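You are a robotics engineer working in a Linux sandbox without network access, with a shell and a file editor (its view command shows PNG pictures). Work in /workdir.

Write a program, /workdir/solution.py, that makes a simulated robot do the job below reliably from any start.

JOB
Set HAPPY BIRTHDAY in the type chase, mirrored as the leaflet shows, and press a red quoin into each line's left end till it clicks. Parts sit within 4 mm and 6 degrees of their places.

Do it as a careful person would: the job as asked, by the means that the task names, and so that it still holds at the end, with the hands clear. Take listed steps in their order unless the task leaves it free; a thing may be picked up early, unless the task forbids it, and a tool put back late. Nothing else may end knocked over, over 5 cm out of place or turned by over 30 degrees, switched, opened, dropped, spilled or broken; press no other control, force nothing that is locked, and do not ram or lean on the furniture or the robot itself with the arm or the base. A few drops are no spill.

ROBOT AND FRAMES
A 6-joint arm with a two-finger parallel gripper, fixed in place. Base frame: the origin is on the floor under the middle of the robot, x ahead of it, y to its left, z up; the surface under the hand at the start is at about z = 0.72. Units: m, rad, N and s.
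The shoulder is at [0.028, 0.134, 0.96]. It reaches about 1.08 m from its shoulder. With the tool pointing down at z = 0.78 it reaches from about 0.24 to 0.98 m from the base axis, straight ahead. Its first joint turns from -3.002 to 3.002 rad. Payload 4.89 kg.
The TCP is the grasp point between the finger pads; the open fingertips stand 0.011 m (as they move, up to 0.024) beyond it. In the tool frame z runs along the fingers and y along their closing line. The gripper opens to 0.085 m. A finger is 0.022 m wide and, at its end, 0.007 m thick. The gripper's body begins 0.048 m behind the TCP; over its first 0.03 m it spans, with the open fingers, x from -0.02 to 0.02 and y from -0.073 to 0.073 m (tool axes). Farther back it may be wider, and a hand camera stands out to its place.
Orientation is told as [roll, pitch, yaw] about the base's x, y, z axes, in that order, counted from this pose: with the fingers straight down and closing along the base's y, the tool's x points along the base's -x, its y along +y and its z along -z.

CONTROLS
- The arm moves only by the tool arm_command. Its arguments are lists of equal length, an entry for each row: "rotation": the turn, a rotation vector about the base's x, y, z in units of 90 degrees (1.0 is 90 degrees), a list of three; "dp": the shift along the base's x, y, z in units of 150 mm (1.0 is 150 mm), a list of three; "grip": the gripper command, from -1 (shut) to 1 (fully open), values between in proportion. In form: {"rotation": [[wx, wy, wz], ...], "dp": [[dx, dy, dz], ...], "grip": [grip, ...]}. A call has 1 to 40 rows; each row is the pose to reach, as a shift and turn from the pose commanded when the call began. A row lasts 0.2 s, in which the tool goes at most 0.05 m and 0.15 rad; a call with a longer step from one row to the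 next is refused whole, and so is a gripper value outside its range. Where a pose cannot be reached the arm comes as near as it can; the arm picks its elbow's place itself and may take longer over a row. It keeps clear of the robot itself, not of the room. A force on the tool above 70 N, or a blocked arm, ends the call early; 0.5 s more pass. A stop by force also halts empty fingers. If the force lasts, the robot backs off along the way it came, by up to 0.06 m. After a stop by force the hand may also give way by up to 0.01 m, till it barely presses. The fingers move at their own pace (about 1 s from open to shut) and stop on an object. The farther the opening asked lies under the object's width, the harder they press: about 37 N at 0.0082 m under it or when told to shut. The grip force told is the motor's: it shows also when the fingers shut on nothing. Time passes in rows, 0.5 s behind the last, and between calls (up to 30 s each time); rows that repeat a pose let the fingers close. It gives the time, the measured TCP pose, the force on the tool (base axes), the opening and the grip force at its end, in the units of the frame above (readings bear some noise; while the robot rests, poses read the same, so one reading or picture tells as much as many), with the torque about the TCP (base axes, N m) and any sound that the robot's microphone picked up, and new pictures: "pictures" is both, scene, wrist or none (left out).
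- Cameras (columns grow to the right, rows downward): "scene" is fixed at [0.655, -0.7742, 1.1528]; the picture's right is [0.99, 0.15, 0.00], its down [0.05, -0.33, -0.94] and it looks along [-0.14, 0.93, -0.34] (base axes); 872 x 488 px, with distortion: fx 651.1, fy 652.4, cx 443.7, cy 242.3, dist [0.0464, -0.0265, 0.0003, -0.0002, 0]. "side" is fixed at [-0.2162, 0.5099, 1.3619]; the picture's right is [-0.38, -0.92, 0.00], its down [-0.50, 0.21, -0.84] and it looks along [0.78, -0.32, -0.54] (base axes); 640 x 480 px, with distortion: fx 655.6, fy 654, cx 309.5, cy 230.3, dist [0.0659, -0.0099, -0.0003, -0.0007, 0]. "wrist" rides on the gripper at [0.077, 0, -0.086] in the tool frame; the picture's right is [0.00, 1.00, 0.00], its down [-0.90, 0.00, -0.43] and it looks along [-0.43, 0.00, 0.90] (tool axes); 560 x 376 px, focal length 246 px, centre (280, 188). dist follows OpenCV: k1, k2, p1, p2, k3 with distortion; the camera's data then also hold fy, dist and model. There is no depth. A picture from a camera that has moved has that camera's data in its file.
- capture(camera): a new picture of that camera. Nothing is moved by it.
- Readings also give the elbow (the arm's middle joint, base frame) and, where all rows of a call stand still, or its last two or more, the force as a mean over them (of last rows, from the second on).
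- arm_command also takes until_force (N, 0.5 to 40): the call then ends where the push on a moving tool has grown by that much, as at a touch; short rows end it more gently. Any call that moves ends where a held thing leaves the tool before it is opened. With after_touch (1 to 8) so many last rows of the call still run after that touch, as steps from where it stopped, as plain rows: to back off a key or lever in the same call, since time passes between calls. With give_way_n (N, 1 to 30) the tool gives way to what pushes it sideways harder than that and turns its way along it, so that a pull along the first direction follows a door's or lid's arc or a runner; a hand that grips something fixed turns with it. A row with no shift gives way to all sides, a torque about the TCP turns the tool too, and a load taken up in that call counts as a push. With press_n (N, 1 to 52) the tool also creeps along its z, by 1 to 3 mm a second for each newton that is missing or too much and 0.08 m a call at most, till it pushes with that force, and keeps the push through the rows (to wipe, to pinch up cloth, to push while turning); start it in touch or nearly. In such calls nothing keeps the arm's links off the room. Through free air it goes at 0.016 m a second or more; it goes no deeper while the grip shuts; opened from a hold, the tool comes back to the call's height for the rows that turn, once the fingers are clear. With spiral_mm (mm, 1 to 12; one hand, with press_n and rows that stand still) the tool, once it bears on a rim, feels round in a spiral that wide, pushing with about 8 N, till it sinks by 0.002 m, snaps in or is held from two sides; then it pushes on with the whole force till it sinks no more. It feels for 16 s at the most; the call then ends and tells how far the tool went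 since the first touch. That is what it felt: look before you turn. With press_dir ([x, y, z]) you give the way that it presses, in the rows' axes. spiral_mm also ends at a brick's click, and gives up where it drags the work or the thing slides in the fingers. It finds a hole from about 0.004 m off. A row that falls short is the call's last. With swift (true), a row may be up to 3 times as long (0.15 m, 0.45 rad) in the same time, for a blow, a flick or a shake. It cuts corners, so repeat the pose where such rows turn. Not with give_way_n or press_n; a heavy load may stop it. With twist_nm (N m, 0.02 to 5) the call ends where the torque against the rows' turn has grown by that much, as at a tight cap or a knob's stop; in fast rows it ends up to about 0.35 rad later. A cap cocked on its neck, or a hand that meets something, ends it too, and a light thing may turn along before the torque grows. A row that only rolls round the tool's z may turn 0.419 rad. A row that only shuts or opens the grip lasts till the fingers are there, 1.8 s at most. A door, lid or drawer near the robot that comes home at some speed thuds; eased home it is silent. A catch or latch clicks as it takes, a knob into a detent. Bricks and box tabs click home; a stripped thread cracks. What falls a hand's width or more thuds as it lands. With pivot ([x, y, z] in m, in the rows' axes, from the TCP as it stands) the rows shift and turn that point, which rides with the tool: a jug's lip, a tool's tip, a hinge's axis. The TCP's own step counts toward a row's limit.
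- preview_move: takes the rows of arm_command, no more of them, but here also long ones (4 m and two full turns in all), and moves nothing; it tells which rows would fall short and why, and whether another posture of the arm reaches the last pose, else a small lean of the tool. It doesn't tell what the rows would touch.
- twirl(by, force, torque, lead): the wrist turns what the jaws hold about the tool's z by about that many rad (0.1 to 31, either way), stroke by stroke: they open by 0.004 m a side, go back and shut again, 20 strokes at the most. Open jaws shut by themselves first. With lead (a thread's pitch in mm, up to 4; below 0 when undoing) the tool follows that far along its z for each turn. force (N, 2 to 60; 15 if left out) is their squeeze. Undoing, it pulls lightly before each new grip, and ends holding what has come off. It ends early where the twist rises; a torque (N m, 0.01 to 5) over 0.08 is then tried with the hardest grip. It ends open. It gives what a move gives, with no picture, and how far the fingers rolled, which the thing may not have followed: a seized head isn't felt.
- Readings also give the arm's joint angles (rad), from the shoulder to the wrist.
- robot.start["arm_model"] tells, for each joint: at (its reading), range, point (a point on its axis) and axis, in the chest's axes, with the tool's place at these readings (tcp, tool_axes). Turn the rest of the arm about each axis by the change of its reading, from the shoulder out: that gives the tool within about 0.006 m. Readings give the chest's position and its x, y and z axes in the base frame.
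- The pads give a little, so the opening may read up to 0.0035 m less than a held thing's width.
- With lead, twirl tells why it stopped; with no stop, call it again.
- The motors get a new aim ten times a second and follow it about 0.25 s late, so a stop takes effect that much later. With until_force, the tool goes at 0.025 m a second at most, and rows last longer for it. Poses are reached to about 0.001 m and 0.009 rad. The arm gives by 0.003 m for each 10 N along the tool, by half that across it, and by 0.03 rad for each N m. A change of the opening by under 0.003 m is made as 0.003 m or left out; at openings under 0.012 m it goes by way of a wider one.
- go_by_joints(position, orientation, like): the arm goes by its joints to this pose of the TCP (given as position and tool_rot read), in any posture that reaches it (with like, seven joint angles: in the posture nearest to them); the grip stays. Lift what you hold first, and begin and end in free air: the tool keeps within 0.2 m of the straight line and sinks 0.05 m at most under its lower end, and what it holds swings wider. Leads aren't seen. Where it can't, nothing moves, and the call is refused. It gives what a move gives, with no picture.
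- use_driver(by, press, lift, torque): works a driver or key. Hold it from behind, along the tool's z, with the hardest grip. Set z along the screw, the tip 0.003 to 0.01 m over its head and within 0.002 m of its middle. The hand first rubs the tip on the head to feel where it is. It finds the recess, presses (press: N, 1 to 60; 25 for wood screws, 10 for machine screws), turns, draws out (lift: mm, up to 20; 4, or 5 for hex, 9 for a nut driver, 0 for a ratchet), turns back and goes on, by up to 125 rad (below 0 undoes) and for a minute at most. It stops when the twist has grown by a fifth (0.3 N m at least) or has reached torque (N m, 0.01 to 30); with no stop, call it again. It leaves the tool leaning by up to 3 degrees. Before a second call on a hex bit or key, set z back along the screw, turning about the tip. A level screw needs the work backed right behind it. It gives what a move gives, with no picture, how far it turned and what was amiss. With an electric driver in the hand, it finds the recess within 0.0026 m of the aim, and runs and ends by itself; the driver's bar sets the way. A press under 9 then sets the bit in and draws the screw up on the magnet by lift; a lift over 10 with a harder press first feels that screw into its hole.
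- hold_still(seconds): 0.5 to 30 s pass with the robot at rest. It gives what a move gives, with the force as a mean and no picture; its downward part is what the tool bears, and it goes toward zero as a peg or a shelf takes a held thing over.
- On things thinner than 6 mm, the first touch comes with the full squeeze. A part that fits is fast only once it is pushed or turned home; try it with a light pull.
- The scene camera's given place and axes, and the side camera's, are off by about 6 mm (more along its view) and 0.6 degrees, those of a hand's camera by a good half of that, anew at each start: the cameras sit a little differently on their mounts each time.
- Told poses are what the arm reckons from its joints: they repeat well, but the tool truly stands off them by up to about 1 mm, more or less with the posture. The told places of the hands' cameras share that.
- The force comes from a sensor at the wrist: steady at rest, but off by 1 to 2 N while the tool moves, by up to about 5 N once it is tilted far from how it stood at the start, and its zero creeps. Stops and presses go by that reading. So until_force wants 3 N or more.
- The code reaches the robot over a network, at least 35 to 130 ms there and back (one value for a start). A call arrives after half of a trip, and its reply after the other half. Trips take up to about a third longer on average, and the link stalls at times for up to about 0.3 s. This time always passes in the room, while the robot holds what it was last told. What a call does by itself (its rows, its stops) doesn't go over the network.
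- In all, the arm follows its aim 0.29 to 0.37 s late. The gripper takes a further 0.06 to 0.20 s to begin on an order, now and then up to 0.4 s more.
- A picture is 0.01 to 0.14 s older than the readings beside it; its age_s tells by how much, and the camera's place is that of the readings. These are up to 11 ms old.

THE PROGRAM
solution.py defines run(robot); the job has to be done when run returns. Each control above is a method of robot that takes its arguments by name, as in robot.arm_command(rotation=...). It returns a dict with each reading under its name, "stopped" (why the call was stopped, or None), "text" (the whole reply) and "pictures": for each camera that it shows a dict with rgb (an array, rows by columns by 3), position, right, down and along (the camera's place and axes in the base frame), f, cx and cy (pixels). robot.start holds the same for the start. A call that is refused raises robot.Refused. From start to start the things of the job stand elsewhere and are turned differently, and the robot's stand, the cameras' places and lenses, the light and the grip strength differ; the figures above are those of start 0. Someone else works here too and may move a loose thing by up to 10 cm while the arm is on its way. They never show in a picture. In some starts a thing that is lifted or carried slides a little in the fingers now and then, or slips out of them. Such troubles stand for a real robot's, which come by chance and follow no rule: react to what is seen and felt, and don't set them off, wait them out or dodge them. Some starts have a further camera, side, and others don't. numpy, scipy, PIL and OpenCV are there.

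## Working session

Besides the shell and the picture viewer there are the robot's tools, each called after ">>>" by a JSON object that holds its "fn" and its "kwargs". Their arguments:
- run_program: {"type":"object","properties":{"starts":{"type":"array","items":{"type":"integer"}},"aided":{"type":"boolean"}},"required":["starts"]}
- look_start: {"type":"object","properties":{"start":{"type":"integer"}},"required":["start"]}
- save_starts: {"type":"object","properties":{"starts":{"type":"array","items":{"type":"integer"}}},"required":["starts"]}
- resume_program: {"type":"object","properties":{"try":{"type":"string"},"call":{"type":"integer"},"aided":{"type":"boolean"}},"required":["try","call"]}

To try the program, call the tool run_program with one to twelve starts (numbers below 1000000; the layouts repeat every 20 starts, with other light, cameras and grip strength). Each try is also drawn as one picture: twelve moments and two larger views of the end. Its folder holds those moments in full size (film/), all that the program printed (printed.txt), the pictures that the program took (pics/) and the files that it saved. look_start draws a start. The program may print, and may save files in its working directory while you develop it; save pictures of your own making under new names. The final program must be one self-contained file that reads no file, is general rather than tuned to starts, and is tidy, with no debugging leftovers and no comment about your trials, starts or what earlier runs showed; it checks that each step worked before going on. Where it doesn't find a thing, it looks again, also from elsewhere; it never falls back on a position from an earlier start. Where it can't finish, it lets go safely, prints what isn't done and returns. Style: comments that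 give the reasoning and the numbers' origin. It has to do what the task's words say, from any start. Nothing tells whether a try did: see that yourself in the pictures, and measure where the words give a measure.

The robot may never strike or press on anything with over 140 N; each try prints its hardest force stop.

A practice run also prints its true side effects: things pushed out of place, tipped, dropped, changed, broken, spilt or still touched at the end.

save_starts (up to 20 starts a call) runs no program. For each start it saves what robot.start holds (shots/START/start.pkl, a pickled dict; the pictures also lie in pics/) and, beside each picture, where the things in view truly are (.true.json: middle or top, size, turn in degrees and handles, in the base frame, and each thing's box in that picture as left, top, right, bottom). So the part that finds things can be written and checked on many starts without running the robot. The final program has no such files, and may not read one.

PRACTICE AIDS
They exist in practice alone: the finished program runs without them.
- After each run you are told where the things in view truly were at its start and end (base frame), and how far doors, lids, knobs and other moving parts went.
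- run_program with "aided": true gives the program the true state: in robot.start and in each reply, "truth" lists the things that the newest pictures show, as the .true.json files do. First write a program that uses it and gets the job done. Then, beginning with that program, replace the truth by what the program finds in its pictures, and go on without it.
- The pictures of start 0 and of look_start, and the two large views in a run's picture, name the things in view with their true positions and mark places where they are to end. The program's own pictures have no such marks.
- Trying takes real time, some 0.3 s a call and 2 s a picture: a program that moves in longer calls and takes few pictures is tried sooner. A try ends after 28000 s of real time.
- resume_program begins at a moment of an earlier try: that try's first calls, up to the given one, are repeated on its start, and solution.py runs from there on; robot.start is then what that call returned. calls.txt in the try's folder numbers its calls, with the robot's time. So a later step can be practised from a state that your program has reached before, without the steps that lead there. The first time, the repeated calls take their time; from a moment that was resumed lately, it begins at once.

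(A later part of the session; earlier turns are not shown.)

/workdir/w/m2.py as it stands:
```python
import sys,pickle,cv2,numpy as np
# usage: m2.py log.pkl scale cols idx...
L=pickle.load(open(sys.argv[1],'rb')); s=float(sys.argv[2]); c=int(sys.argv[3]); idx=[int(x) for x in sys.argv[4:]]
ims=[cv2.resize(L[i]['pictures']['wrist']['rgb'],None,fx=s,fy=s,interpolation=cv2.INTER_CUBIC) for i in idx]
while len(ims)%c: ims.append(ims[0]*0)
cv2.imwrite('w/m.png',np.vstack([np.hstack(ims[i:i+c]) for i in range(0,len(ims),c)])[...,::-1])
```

View /workdir/w/m.png

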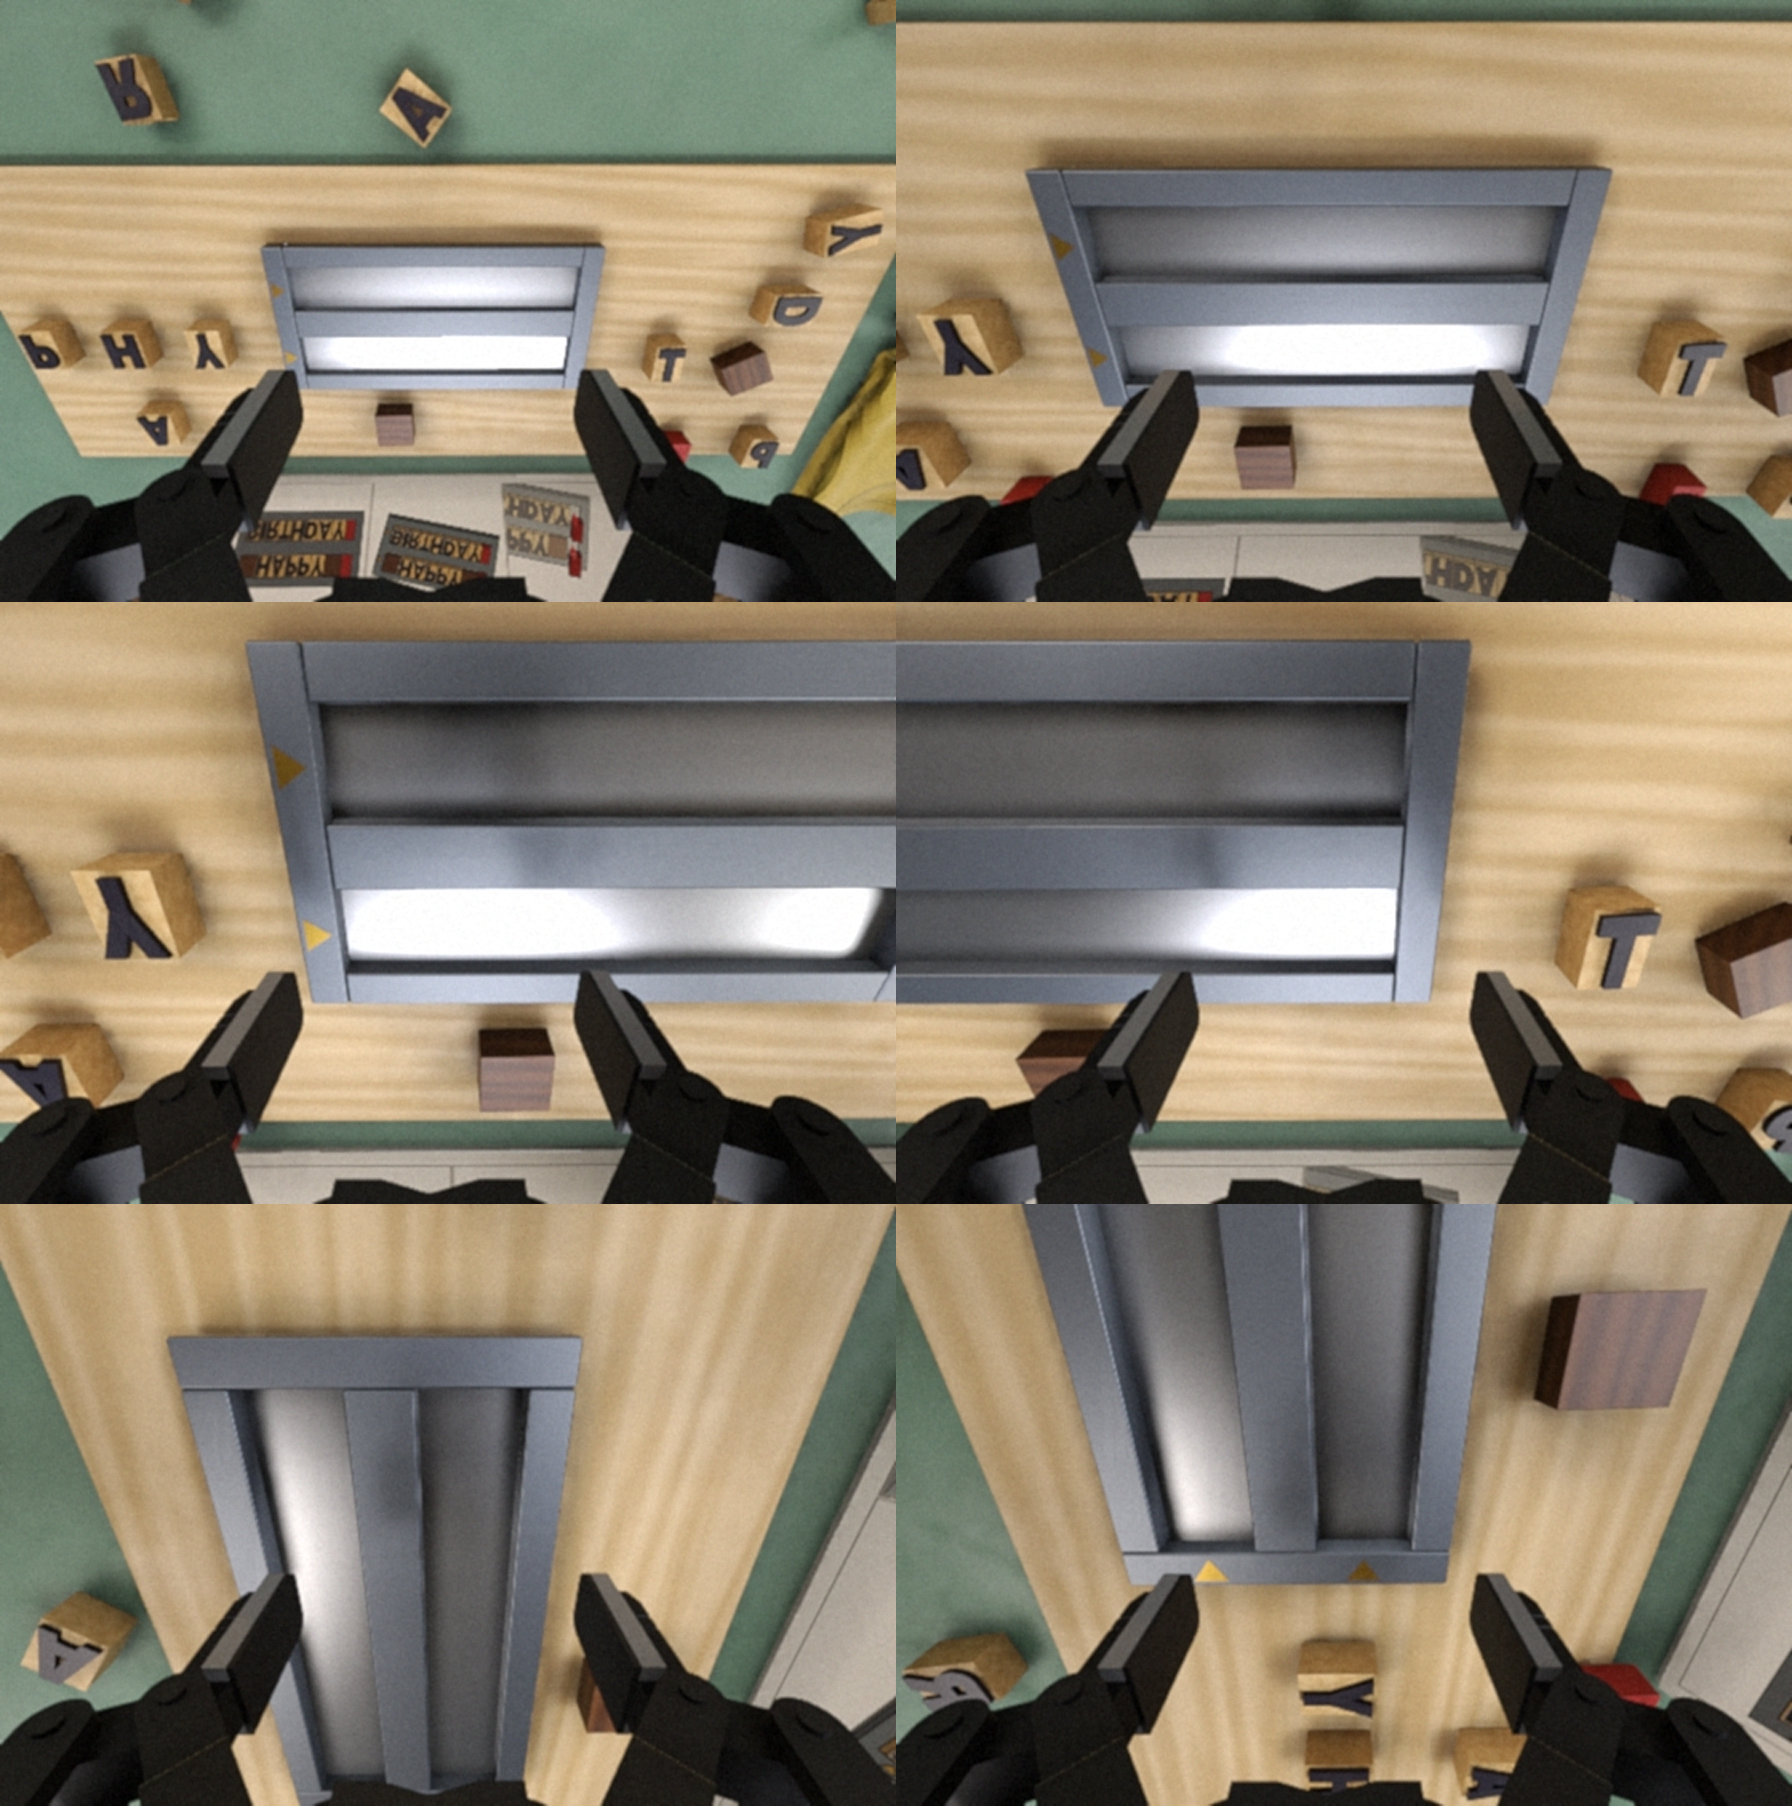

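```bash
cd /workdir; python3 w/m2.py runs/003_start1/log.pkl 1.6 2 7 8 9 11 12 13
```

```text
(no output)
```

View /workdir/w/m.png

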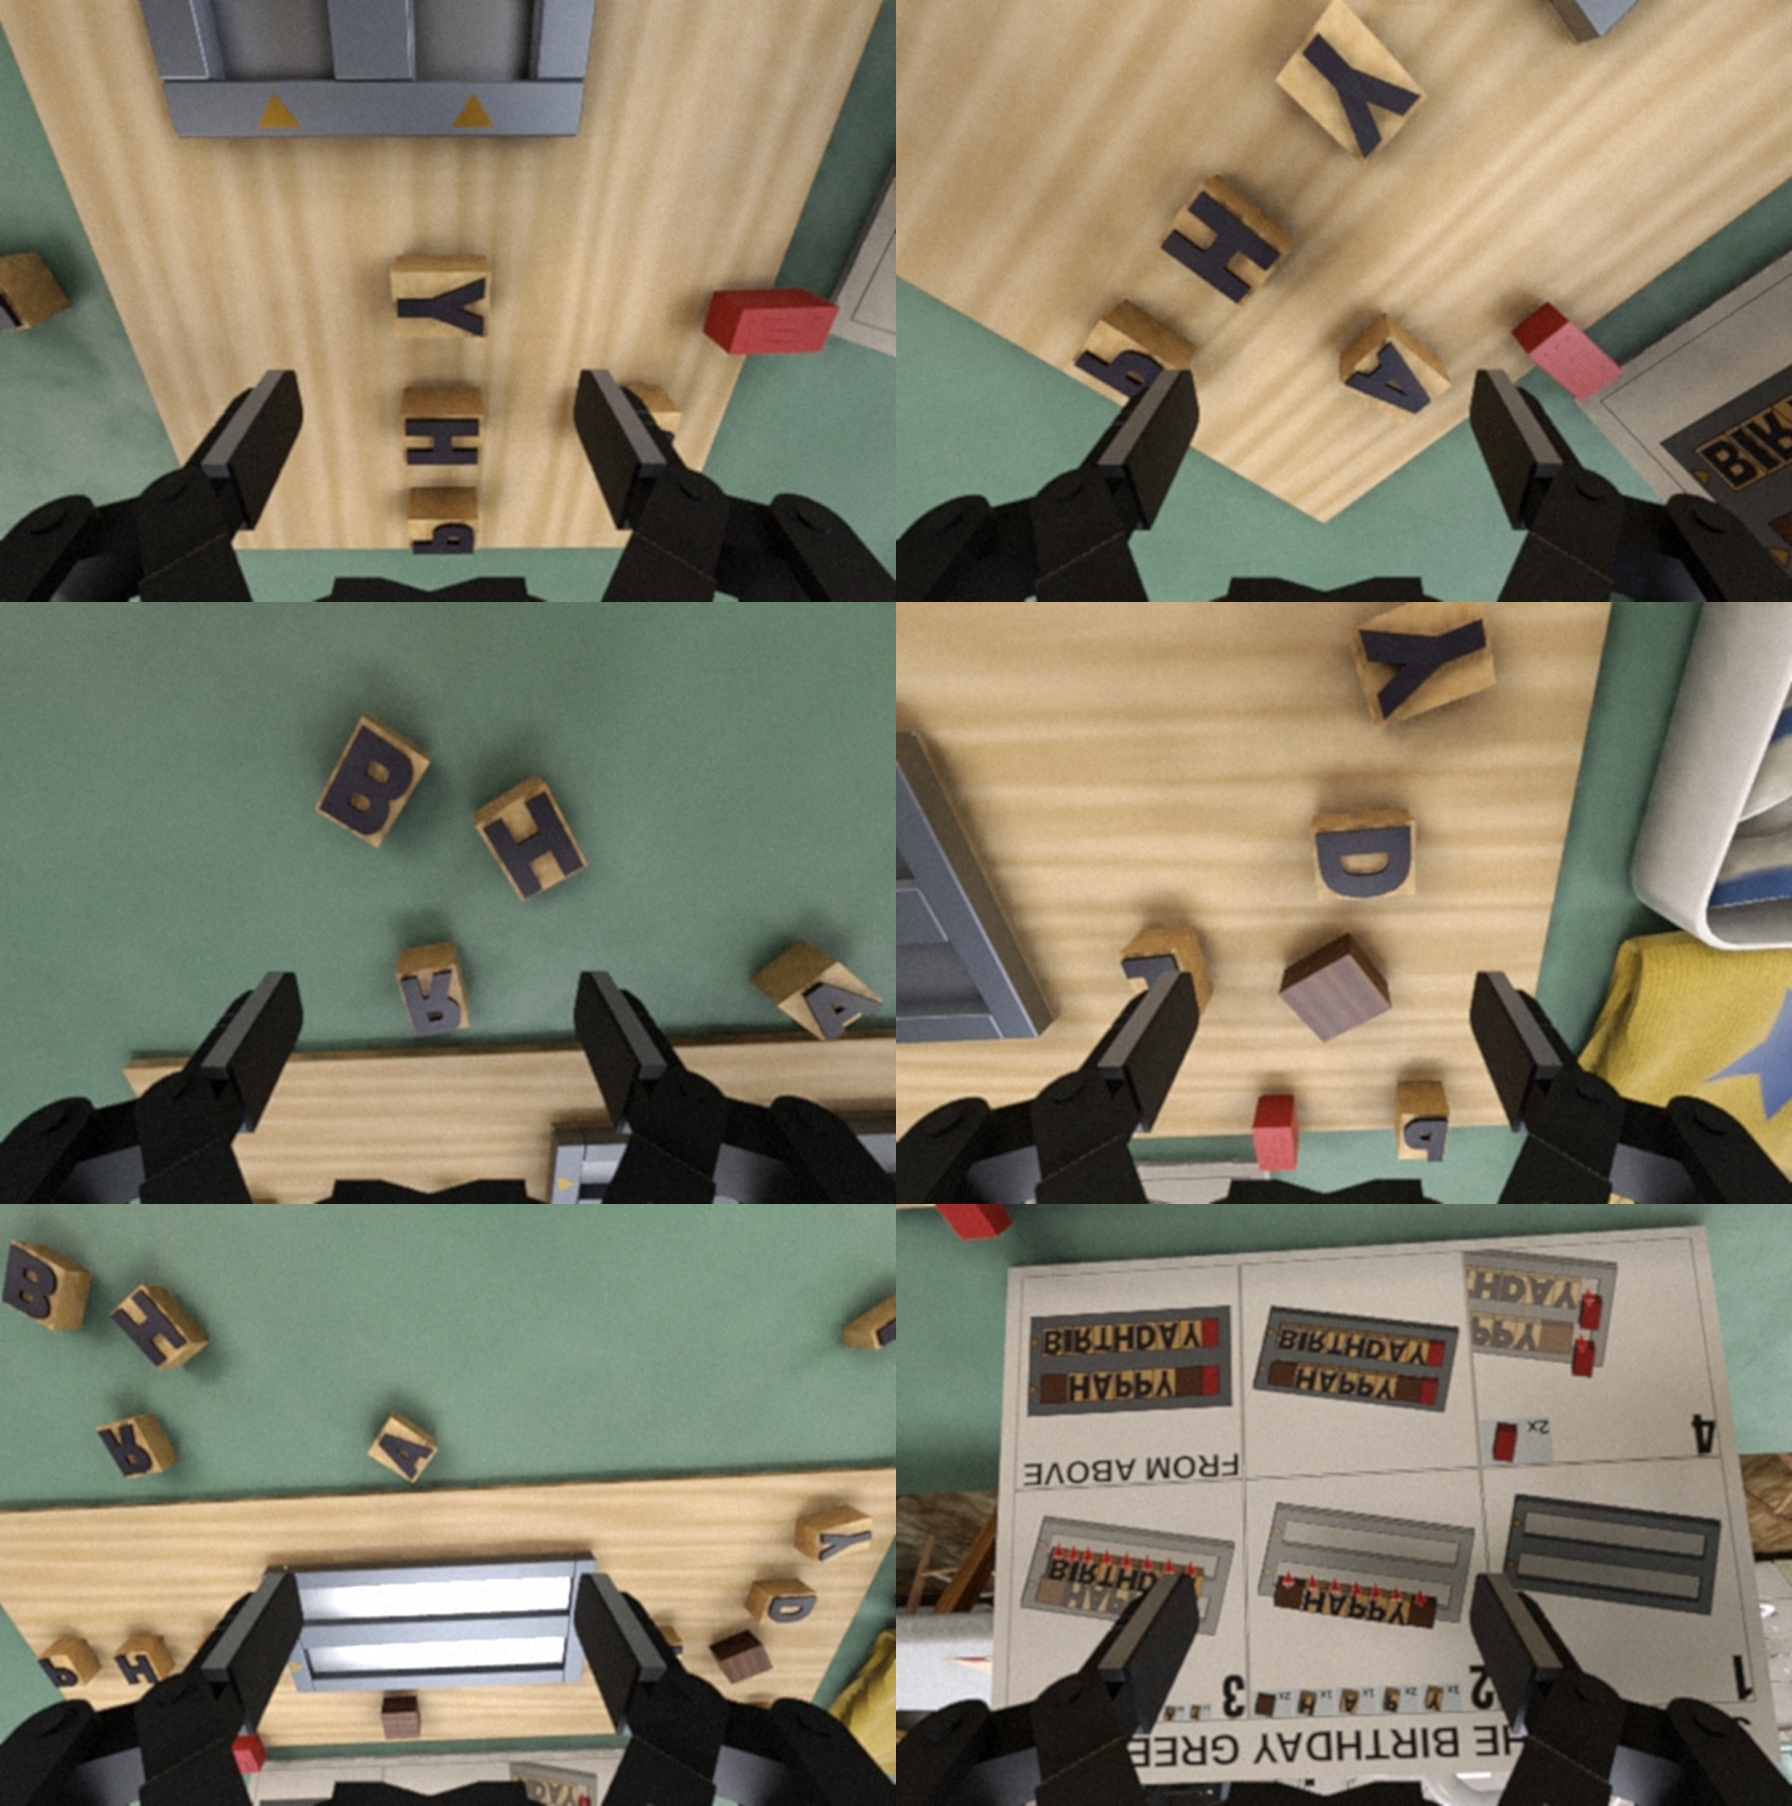

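View /workdir/runs/003_start1/film.png

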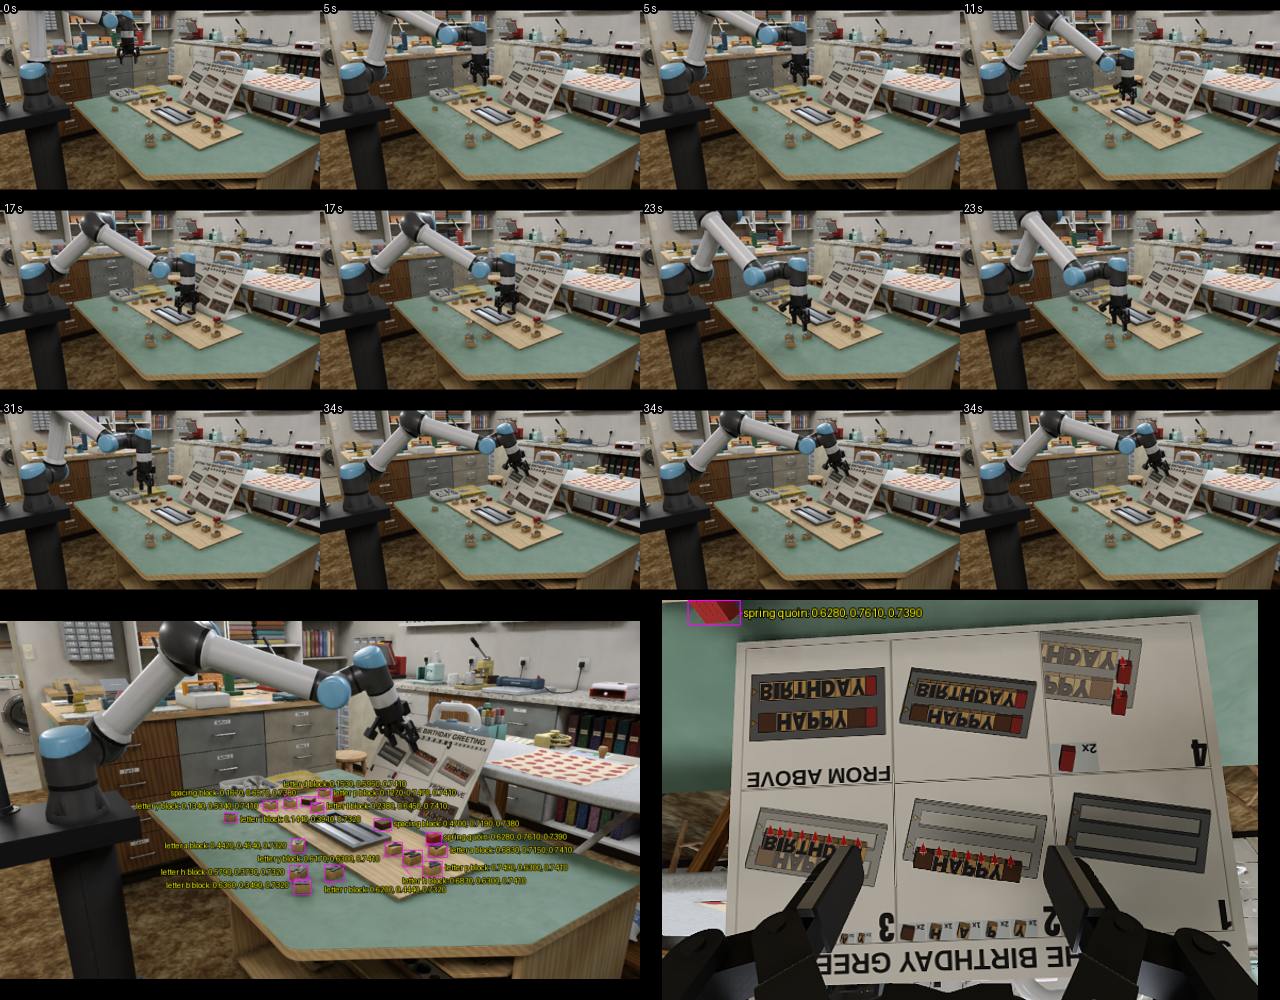

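```bash
cd /workdir; cat > w/rect.py <<'E'
import pickle,cv2,numpy as np
from scipy.spatial.transform import Rotation as Rot
R0=np.diag([-1.,1.,-1.])
L=pickle.load(open('runs/003_start1/log.pkl','rb'))
def proj(p,X):
    R=np.array([p['right'],p['down'],p['along']]); c=(X-p['position'])@R.T
    return np.stack([p['f']*c[...,0]/c[...,2]+p['cx'],p['f']*c[...,1]/c[...,2]+p['cy']],-1)
for r in L:
    p=r['pictures']['wrist']; Rt=Rot.from_euler('xyz',r['tool_rot']).as_matrix()@R0
    print((Rt.T@(p['position']-np.array(r['position']))).round(4),(Rt.T@p['along']).round(4),(Rt.T@p['right']).round(4),p['age_s'],p['f'],p['cx'],p['cy'])
out=[]
xs=np.arange(0.28,0.58,0.0002); ys=np.arange(0.71,0.55,-0.0002)
X=np.stack(np.broadcast_arrays(xs[None],ys[:,None],0.741),-1)
for i in (1,3):
    p=L[i]['pictures']['wrist']; uv=proj(p,X).astype(np.float32)-0.5
    im=cv2.remap(p['rgb'],uv[...,0],uv[...,1],cv2.INTER_CUBIC)
    for x in np.arange(0.28,0.58,0.02): cv2.putText(im,'%.2f'%x,(int((x-0.28)/0.0002),20),0,0.5,(0,0,255)); cv2.line(im,(int((x-0.28)/0.0002),0),(int((x-0.28)/0.0002),30),(0,0,255))
    for y in np.arange(0.56,0.71,0.02): cv2.putText(im,'%.2f'%y,(0,int((0.71-y)/0.0002)),0,0.5,(0,0,255)); cv2.line(im,(0,int((0.71-y)/0.0002)),(50,int((0.71-y)/0.0002)),(0,0,255))
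    out.append(im)
cv2.imwrite('w/m.png',np.vstack(out)[...,::-1])
print(L[0]['truth'])
E
python3 w/rect.py | cut -c1-600
```

```text
[ 0.0767  0.0003 -0.0863] [-0.4299  0.      0.9029] [-7.e-04  1.e+00 -3.e-04] 0.021 246.5 280.0 188.0
[ 0.077   0.0007 -0.0859] [-0.4304  0.      0.9027] [-9.e-04  1.e+00 -5.e-04] 0.044 246.5 280.0 188.0
[ 0.0768  0.0002 -0.0859] [-4.307e-01  1.000e-04  9.024e-01] [-9.e-04  1.e+00 -5.e-04] 0.03 246.5 280.0 188.0
[ 0.0768  0.0006 -0.086 ] [-4.311e-01  7.000e-04  9.023e-01] [-6.0e-04  1.0e+00 -1.1e-03] 0.043 246.5 280.0 188.0
[ 0.0773  0.     -0.0856] [-0.4304 -0.      0.9026] [-1.1e-03  1.0e+00 -5.0e-04] 0.023 246.5 280.0 188.0
[ 0.0774 -0.0001 -0.086 ] [-4.296e-01  4.000e-04  9.030e-01] [-0.0012  1.     -0.001 ] 0.046 246.5 280.0 188.0
[ 0.0775 -0.0001 -0.0858] [-4.296e-01 -1.000e-04  9.030e-01] [-1.1e-03  1.0e+00 -4.0e-04] 0.049 246.5 280.0 188.0
[ 0.0774 -0.0002 -0.0861] [-0.4292 -0.      0.9032] [-5.e-04  1.e+00 -2.e-04] 0.039 246.5 280.0 188.0
[ 0.077   0.0004 -0.0865] [-4.296e-01 -3.000e-04  9.030e-01] [-5.000e-04  9.999e-01  1.000e-04] 0.028 246.5 280.0 188.0
[ 0.0769  0.0006 -0.086 ] [-4.299e-01 -1.000e-04  9.029e-01] [8.0000e-04 1.0001e+00 5.0000e-04] 0.052 246.5 280.0 188.0
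[ 0.0772  0.0008 -0.0861] [-4.318e-01  2.000e-04  9.020e-01] [ 5.e-04  1.e+00 -1.e-04] 0.035 246.5 280.0 188.0
[ 0.0769  0.0005 -0.0859] [-4.313e-01  2.000e-04  9.023e-01] [8.0000e-04 1.0001e+00 2.0000e-04] 0.033 246.5 280.0 188.0
[ 0.077   0.0006 -0.0859] [-4.316e-01  1.000e-04  9.021e-01] [ 4.0000e-04  1.0001e+00 -0.0000e+00] 0.047 246.5 280.0 188.0
[ 0.0769  0.0004 -0.0859] [-4.295e-01 -2.000e-04  9.031e-01] [-2.e-04  1.e+00  2.e-04] 0.029 246.5 280.0 188.0
[{'name': 'spacing block', 'centre': [0.167, 0.657, 0.738], 'size': [0.033, 0.036, 0.019], 'yaw': 121.0, 'tilt': 0, 'foot_top_z': [0.729, 0.748]}, {'name': 'letter h block', 'centre': [0.683, 0.63, 0.741], 'size': [0.028, 0.036, 0.023], 'yaw': 0.0, 'tilt': 0, 'foot_top_z': [0.729, 0.752]}, {'name': 'letter a block', 'centre': [0.442, 0.454, 0.732], 'size': [0.03, 0.036, 0.023], 'yaw': -128.0, 'tilt': 0, 'foot_top_z': [0.72, 0.743]}, {'name': 'letter p block', 'centre': [0.749, 0.63, 0.741], 'size': [0.024, 0.036, 0.023], 'yaw': 0.0, 'tilt': 0, 'foot_top_z': [0.729, 0.752]}, {'name': 'letter p 
```

View /workdir/w/m.png

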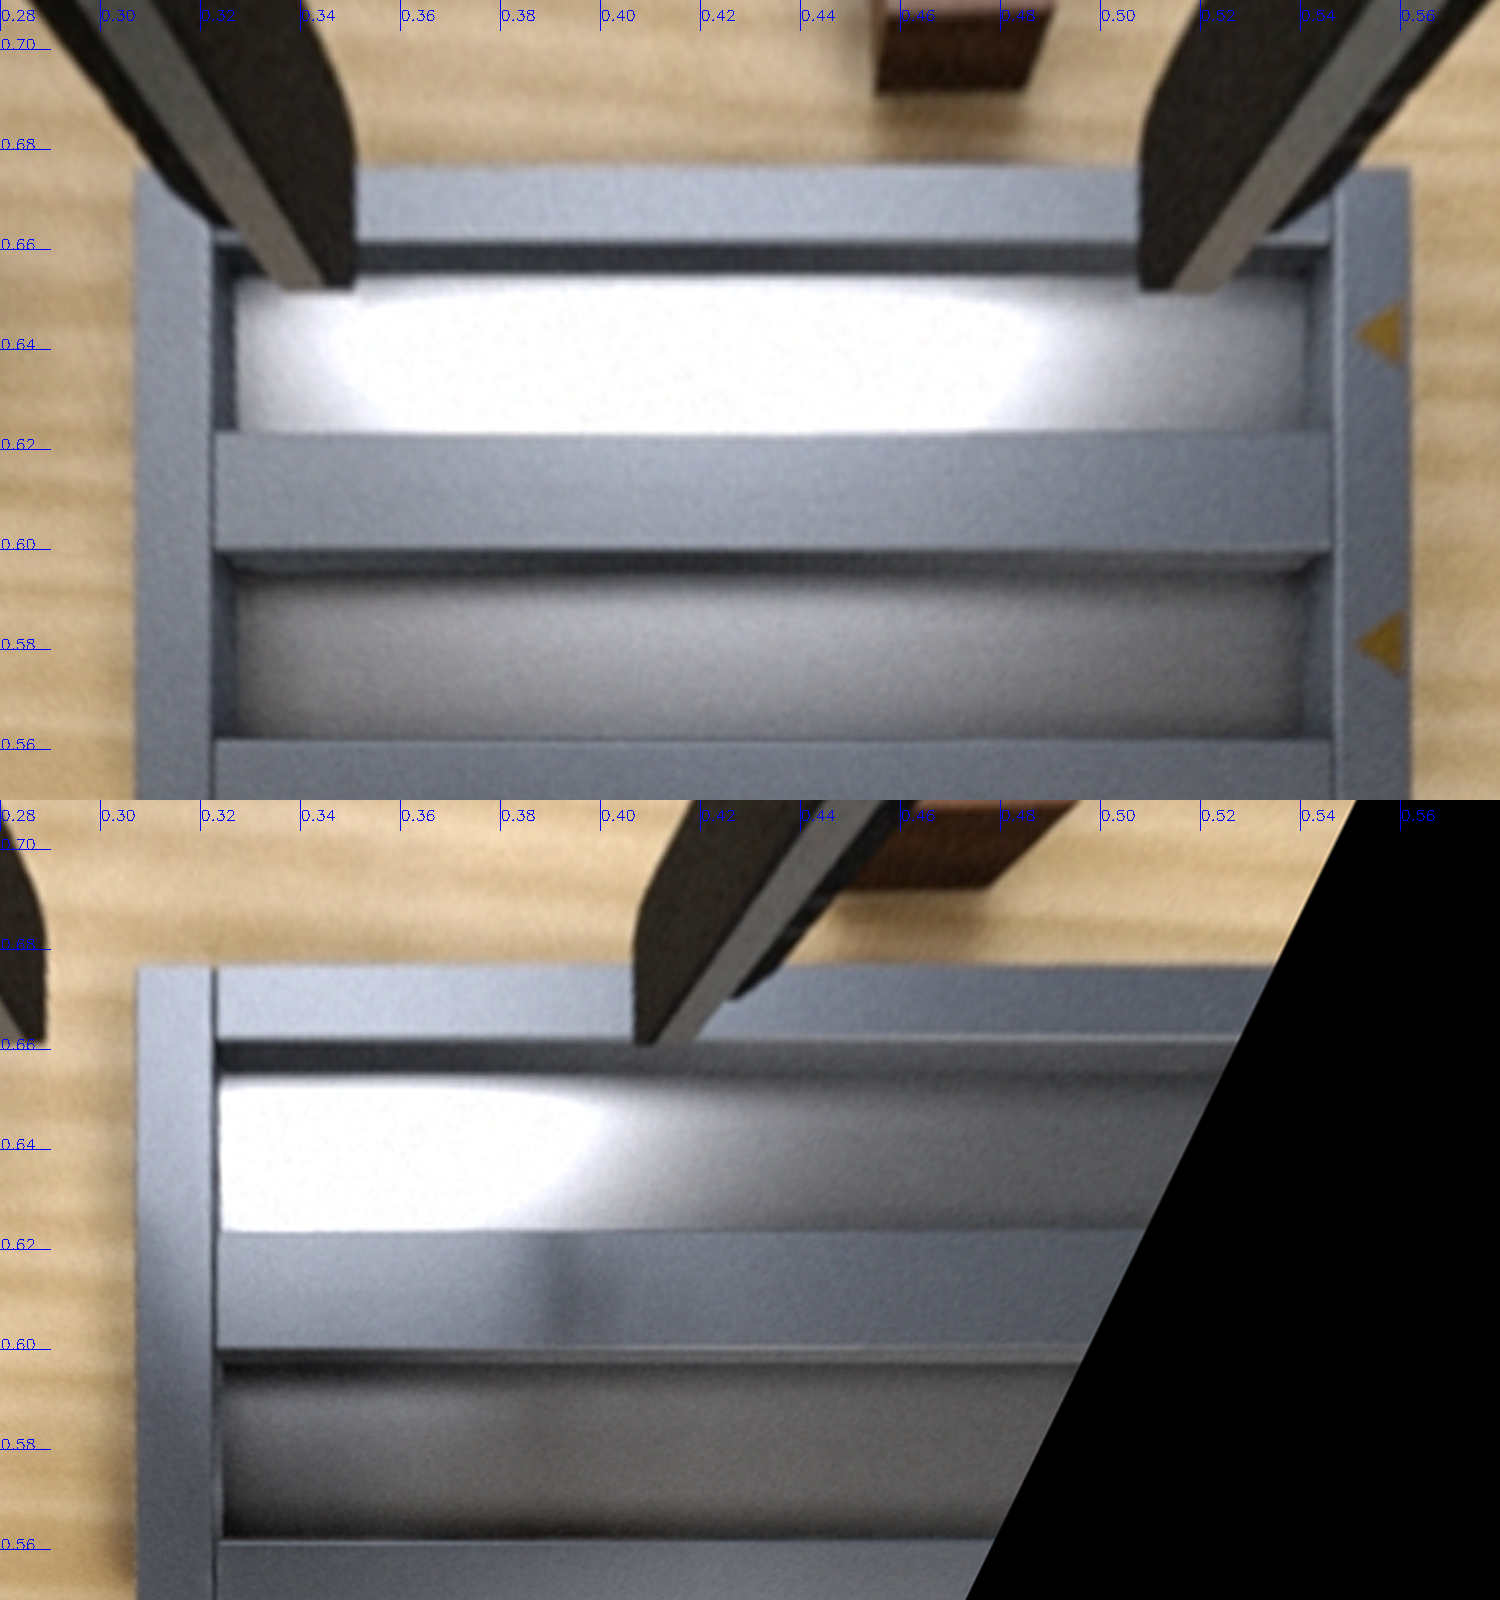

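```bash
cd /workdir; cat > w/vis0.py <<'E'
import numpy as np, cv2
from scipy.spatial.transform import Rotation as Rot
def turn(v): return Rot.from_rotvec(v).as_matrix()
def Rz(a): return turn([0,0,a])
class View:
    def __init__(s,p,fix=np.zeros(6)):
        s.rgb=p['rgb'].astype(np.float32)
        A=np.array([p['right'],p['down'],p['along']],float); u,_,vt=np.linalg.svd(A); s.R_told=u@vt; s.C_told=np.array(p['position'],float)
        s.f=p['f']; s.fy=p.get('fy',p['f']); s.c=np.array([p['cx'],p['cy']])-0.5; s.dist=p.get('dist')
        s.correct(fix)
        s.h,s.w=s.rgb.shape[:2]
        s.yellow=(s.rgb[...,0]-s.rgb[...,2])/(s.rgb.sum(2)+30)
    def correct(s,fix):
        s.R=turn(fix[3:])@s.R_told; s.C=s.C_told+fix[:3]@s.R_told
    def project(s,X):
        c=(X-s.C)@s.R.T; z=np.maximum(c[...,2:],1e-3); n=c[...,:2]/z
        if s.dist is not None:
            r2=np.minimum((n**2).sum(-1,keepdims=True),1.0); n=n*(1+s.dist[0]*r2+s.dist[1]*r2*r2)
        return n*[s.f,s.fy]+s.c
    def sample(s,img,uv,border=np.nan):
        uv=np.clip(uv,-1e4,1e4).astype(np.float32)
        return cv2.remap(img,uv[...,0],uv[...,1],cv2.INTER_LINEAR,borderMode=cv2.BORDER_CONSTANT,borderValue=(border,)*4)
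def find_chase(v,centre,half,res):
    n=int(half/res); g=np.arange(-n,n+1)*res; best=(-1,None,None)
    P=np.stack(np.broadcast_arrays(g[None],g[:,None],0.0),-1)
    k=lambda d:max(1,int(round(d/res)))
    for a in np.radians(np.arange(0,180,4)):
        X=P@Rz(a).T+[centre[0],centre[1],0.735]
        Y=v.sample(v.yellow,v.project(X)); ok=np.isfinite(Y); Y=np.clip(np.where(ok,Y,0.06),0.0,0.12)
        def mean(x,y,w,h): return np.roll(cv2.blur(Y,(k(w),k(h))),(-int(round(y/res)),-int(round(x/res))),(0,1))
        ring=[mean(sx*0.145,0,0.02,0.12) for sx in(-1,1)]+[mean(sx*0.06,sy*0.082,0.12,0.02) for sx in(-1,1) for sy in(-1,1)]
        inner=[mean(sx*0.06,sy*0.03,0.12,0.06) for sx in(-1,1) for sy in(-1,1)]
        S=(np.min(ring,0)+np.mean(ring,0)-np.max(inner,0)-np.mean(inner,0))/0.24
        i=np.unravel_index(S.argmax(),S.shape)
        if S[i]>best[0]: best=(S[i],X[i],a)
    return best
E
cat > w/t1.py <<'E'
import sys; sys.path.insert(0,'w')
from vis0 import *
import pickle,time
for i in range(20):
    d=pickle.load(open(f'shots/{i}/start.pkl','rb')); t=time.time()
    print(i,end=' ')
    for c,p in d['pictures'].items():
        s,X,a=find_chase(View(p),(0.4,0.3),0.8,0.006)
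        print(c,round(float(s),2),X[:2].round(3),round(np.degrees(a)),end=' | ')
    print(round(time.time()-t,1))
E
python3 w/t1.py
cat > w/t2.py <<'E'
import sys; sys.path.insert(0,'w')
from vis0 import *
import pickle
from scipy.optimize import least_squares
L=pickle.load(open(sys.argv[1],'rb'))
V=[View(L[i]['pictures']['wrist']) for i in (0,1,2,3,4,5,6,7,11,12)]
def pts(dim,C,pose):
    a,b,h=dim; out=[]
    c=(C-[pose[0],pose[1],0])@Rz(pose[2])
    for ax,s in((0,1),(0,-1),(1,1),(1,-1)):
        t=np.linspace(-0.93,0.93,24 if ax else 14); P=np.zeros((len(t),3)); P[:,ax]=s*(a,b)[ax]; P[:,1-ax]=t*(a,b)[1-ax]
        P[:,2]=pose[3] if s*c[ax]>(a,b)[ax] else pose[3]+h
        T=np.zeros_like(P); T[:,1-ax]=1; N=np.zeros_like(P); N[:,ax]=s
        out.append((P,T,N))
    P,T,N=[np.vstack(x)@Rz(pose[2]).T for x in zip(*out)]
    return P+[pose[0],pose[1],0],T,N
x=np.r_[np.zeros(6),0.435,0.611,0,0.729,0.127,0.065,0.012]
for rng in (8,4,3,2):
    M=[]
    for v in V:
        v.correct(x[:6]); P,T,N=pts(x[10:],v.C,x[6:10]); p=v.project(P); t=v.project(P+1e-4*T)-p; t/=np.linalg.norm(t,axis=1)[:,None]
        n=np.c_[t[:,1],-t[:,0]]; n*=np.sign(((v.project(P+1e-4*N)-p)*n).sum(1))[:,None]
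        s=np.arange(-rng-1,rng+1.01,0.25)
        Y=v.rgb[...,0]-v.rgb[...,2]
        pr=np.mean([v.sample(Y,p[:,None]+s[None,:,None]*n[:,None]+k*t[:,None]) for k in range(-2,3)],0)
        dark=np.min([v.sample(v.rgb.max(2),p[:,None]+s[None,:,None]*n[:,None]) ],0).min(1)
        g=pr[:,8:]-pr[:,:-8]; g=np.nan_to_num(g); j=g.argmax(1); w=np.maximum(g-0.5*g.max(1)[:,None],0)+1e-9; e=(w*s[4:-4]).sum(1)/w.sum(1)
        ok=np.isfinite(pr).all(1)&(g.max(1)>25)&(dark>45)&(pr[:,0]<5)
        M.append((ok,p+e[:,None]*n,n))
    def res(x,split=False):
        r=[]
        for v,(ok,q,n) in zip(V,M):
            v.correct(x[:6]); r.append(((v.project(pts(x[10:],v.C,x[6:10])[0])-q)*n).sum(1)[ok])
        return r if split else np.r_[np.concatenate(r),x[:3]/0.004*.3,x[3:6]/0.006*.3,(x[9]-0.729)/0.0002]
    x=least_squares(res,x,loss='soft_l1',f_scale=0.3,x_scale=1e-3).x
    print(x.round(4),[ (len(r),round(float(np.sqrt(np.mean(r**2))),2)) for r in res(x,True)])
np.save('w/x1.npy',x)
E
python3 w/t2.py runs/003_start1/log.pkl
```

```text
0 scene 0.66 [0.555 0.181] 132 | wrist 0.76 [0.568 0.163] 136 | side 0.7 [0.564 0.15 ] 136 | 0.7
1 scene 0.76 [0.4   0.636] 0 | wrist 0.79 [0.439 0.604] 176 | side 0.83 [0.43  0.618] 0 | 0.6
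2 scene 0.71 [0.334 0.624] 0 | wrist 0.83 [0.334 0.618] 0 | side 0.95 [0.31  0.636] 0 | 0.6
3 scene 0.83 [0.585 0.155] 136 | wrist 0.65 [0.59  0.117] 136 | side 0.84 [0.59  0.125] 136 | 0.6
4 scene 0.82 [0.454 0.624] 0 | wrist 0.31 [ 0.622 -0.257] 128 | side 0.93 [0.436 0.618] 0 | 0.6
5 scene 0.76 [0.37  0.528] 0 | wrist 0.85 [0.391 0.511] 176 | side 0.9 [0.382 0.528] 0 | 0.6
6 scene 0.85 [0.406 0.624] 0 | wrist 0.54 [0.438 0.621] 4 | side 0.91 [0.442 0.618] 0 | 0.6
7 scene 0.79 [0.478 0.582] 0 | wrist 0.33 [ 0.626 -0.301] 148 | side 0.96 [0.49 0.57] 0 | 0.6
8 scene 0.84 [0.4   0.534] 0 | wrist 0.64 [0.442 0.516] 0 | side 0.89 [0.424 0.522] 0 | 0.6
9 scene 0.76 [0.412 0.528] 0 | wrist 0.5 [0.46  0.522] 0 | side 0.91 [0.439 0.513] 4 | 0.6
10 scene 0.94 [0.328 0.66 ] 0 | wrist 0.68 [0.334 0.672] 0 | side 0.82 [0.322 0.666] 0 | 0.6
11 scene 0.87 [0.575 0.214] 136 | wrist 0.68 [0.598 0.196] 132 | side 0.86 [0.597 0.219] 136 | 0.6
12 scene 0.86 [0.436 0.516] 0 | wrist 0.92 [0.436 0.504] 0 | side 0.88 [0.451 0.514] 4 | 0.6
13 scene 0.91 [0.346 0.66 ] 0 | wrist 0.61 [0.34  0.672] 0 | side 1.0 [0.334 0.666] 0 | 0.6
14 scene 0.7 [0.298 0.534] 0 | wrist 0.78 [0.34  0.516] 0 | side 0.89 [0.328 0.528] 0 | 0.6
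15 scene 0.62 [0.394 0.516] 0 | wrist 0.89 [0.436 0.516] 0 | side 0.81 [0.424 0.516] 0 | 0.6
16 scene 0.91 [0.607 0.117] 136 | wrist 0.79 [0.599 0.124] 132 | side 0.88 [0.581 0.133] 136 | 0.6
17 scene 0.91 [0.442 0.576] 0 | wrist 0.87 [0.436 0.57 ] 0 | side 0.85 [0.418 0.564] 0 | 0.6
18 scene 0.71 [0.352 0.51 ] 0 | wrist 0.87 [0.382 0.516] 0 | side 0.91 [0.37  0.516] 0 | 0.6
19 scene 0.89 [0.454 0.57 ] 0 | wrist 0.62 [0.478 0.564] 0 | side 0.96 [0.478 0.57 ] 0 | 0.6
[ 3.100e-03 -4.500e-03  6.700e-03 -1.000e-04 -1.000e-04  9.000e-04
  4.314e-01  6.103e-01  1.200e-03  7.290e-01  1.269e-01  6.470e-02
  5.100e-03] [(72, 0.9), (63, 0.62), (48, 0.22), (48, 0.29), (62, 0.35), (51, 0.23), (31, 0.39), (19, 0.33), (6, 0.24), (27, 0.25)]
[ 3.200e-03 -4.700e-03  6.800e-03  3.000e-04 -0.000e+00  2.000e-04
  4.313e-01  6.103e-01  7.000e-04  7.290e-01  1.269e-01  6.470e-02
  5.000e-03] [(69, 0.24), (62, 0.21), (50, 0.21), (47, 0.26), (61, 0.35), (52, 0.23), (34, 0.2), (18, 0.25), (6, 0.07), (33, 0.32)]
[ 3.200e-03 -4.700e-03  6.800e-03  3.000e-04 -0.000e+00  2.000e-04
  4.313e-01  6.103e-01  7.000e-04  7.290e-01  1.269e-01  6.470e-02
  5.100e-03] [(69, 0.24), (62, 0.22), (49, 0.21), (47, 0.26), (61, 0.35), (52, 0.23), (34, 0.2), (19, 0.24), (6, 0.07), (33, 0.35)]
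[ 3.200e-03 -4.800e-03  6.900e-03  3.000e-04 -0.000e+00  2.000e-04
  4.313e-01  6.103e-01  7.000e-04  7.290e-01  1.269e-01  6.470e-02
  4.900e-03] [(69, 0.22), (62, 0.2), (50, 0.21), (47, 0.26), (61, 0.33), (52, 0.23), (34, 0.2), (20, 0.25), (6, 0.07), (33, 0.33)]
```

```bash
cd /workdir; cat > w/z.py <<'E'
import pickle,cv2,numpy as np
L=pickle.load(open('runs/003_start1/log.pkl','rb'))
def c(i,x,y,w=130,h=90): return cv2.resize(L[i]['pictures']['wrist']['rgb'][y:y+h,x:x+w],None,fx=4,fy=4,interpolation=cv2.INTER_CUBIC)
cv2.imwrite('w/m.png',np.vstack([np.hstack([c(12,155,205),c(11,0,200),c(4,200,0)]),np.hstack([c(9,330,286),c(6,130,170),c(7,90,10)])])[...,::-1])
E
python3 w/z.py
```

```text
(no output)
```

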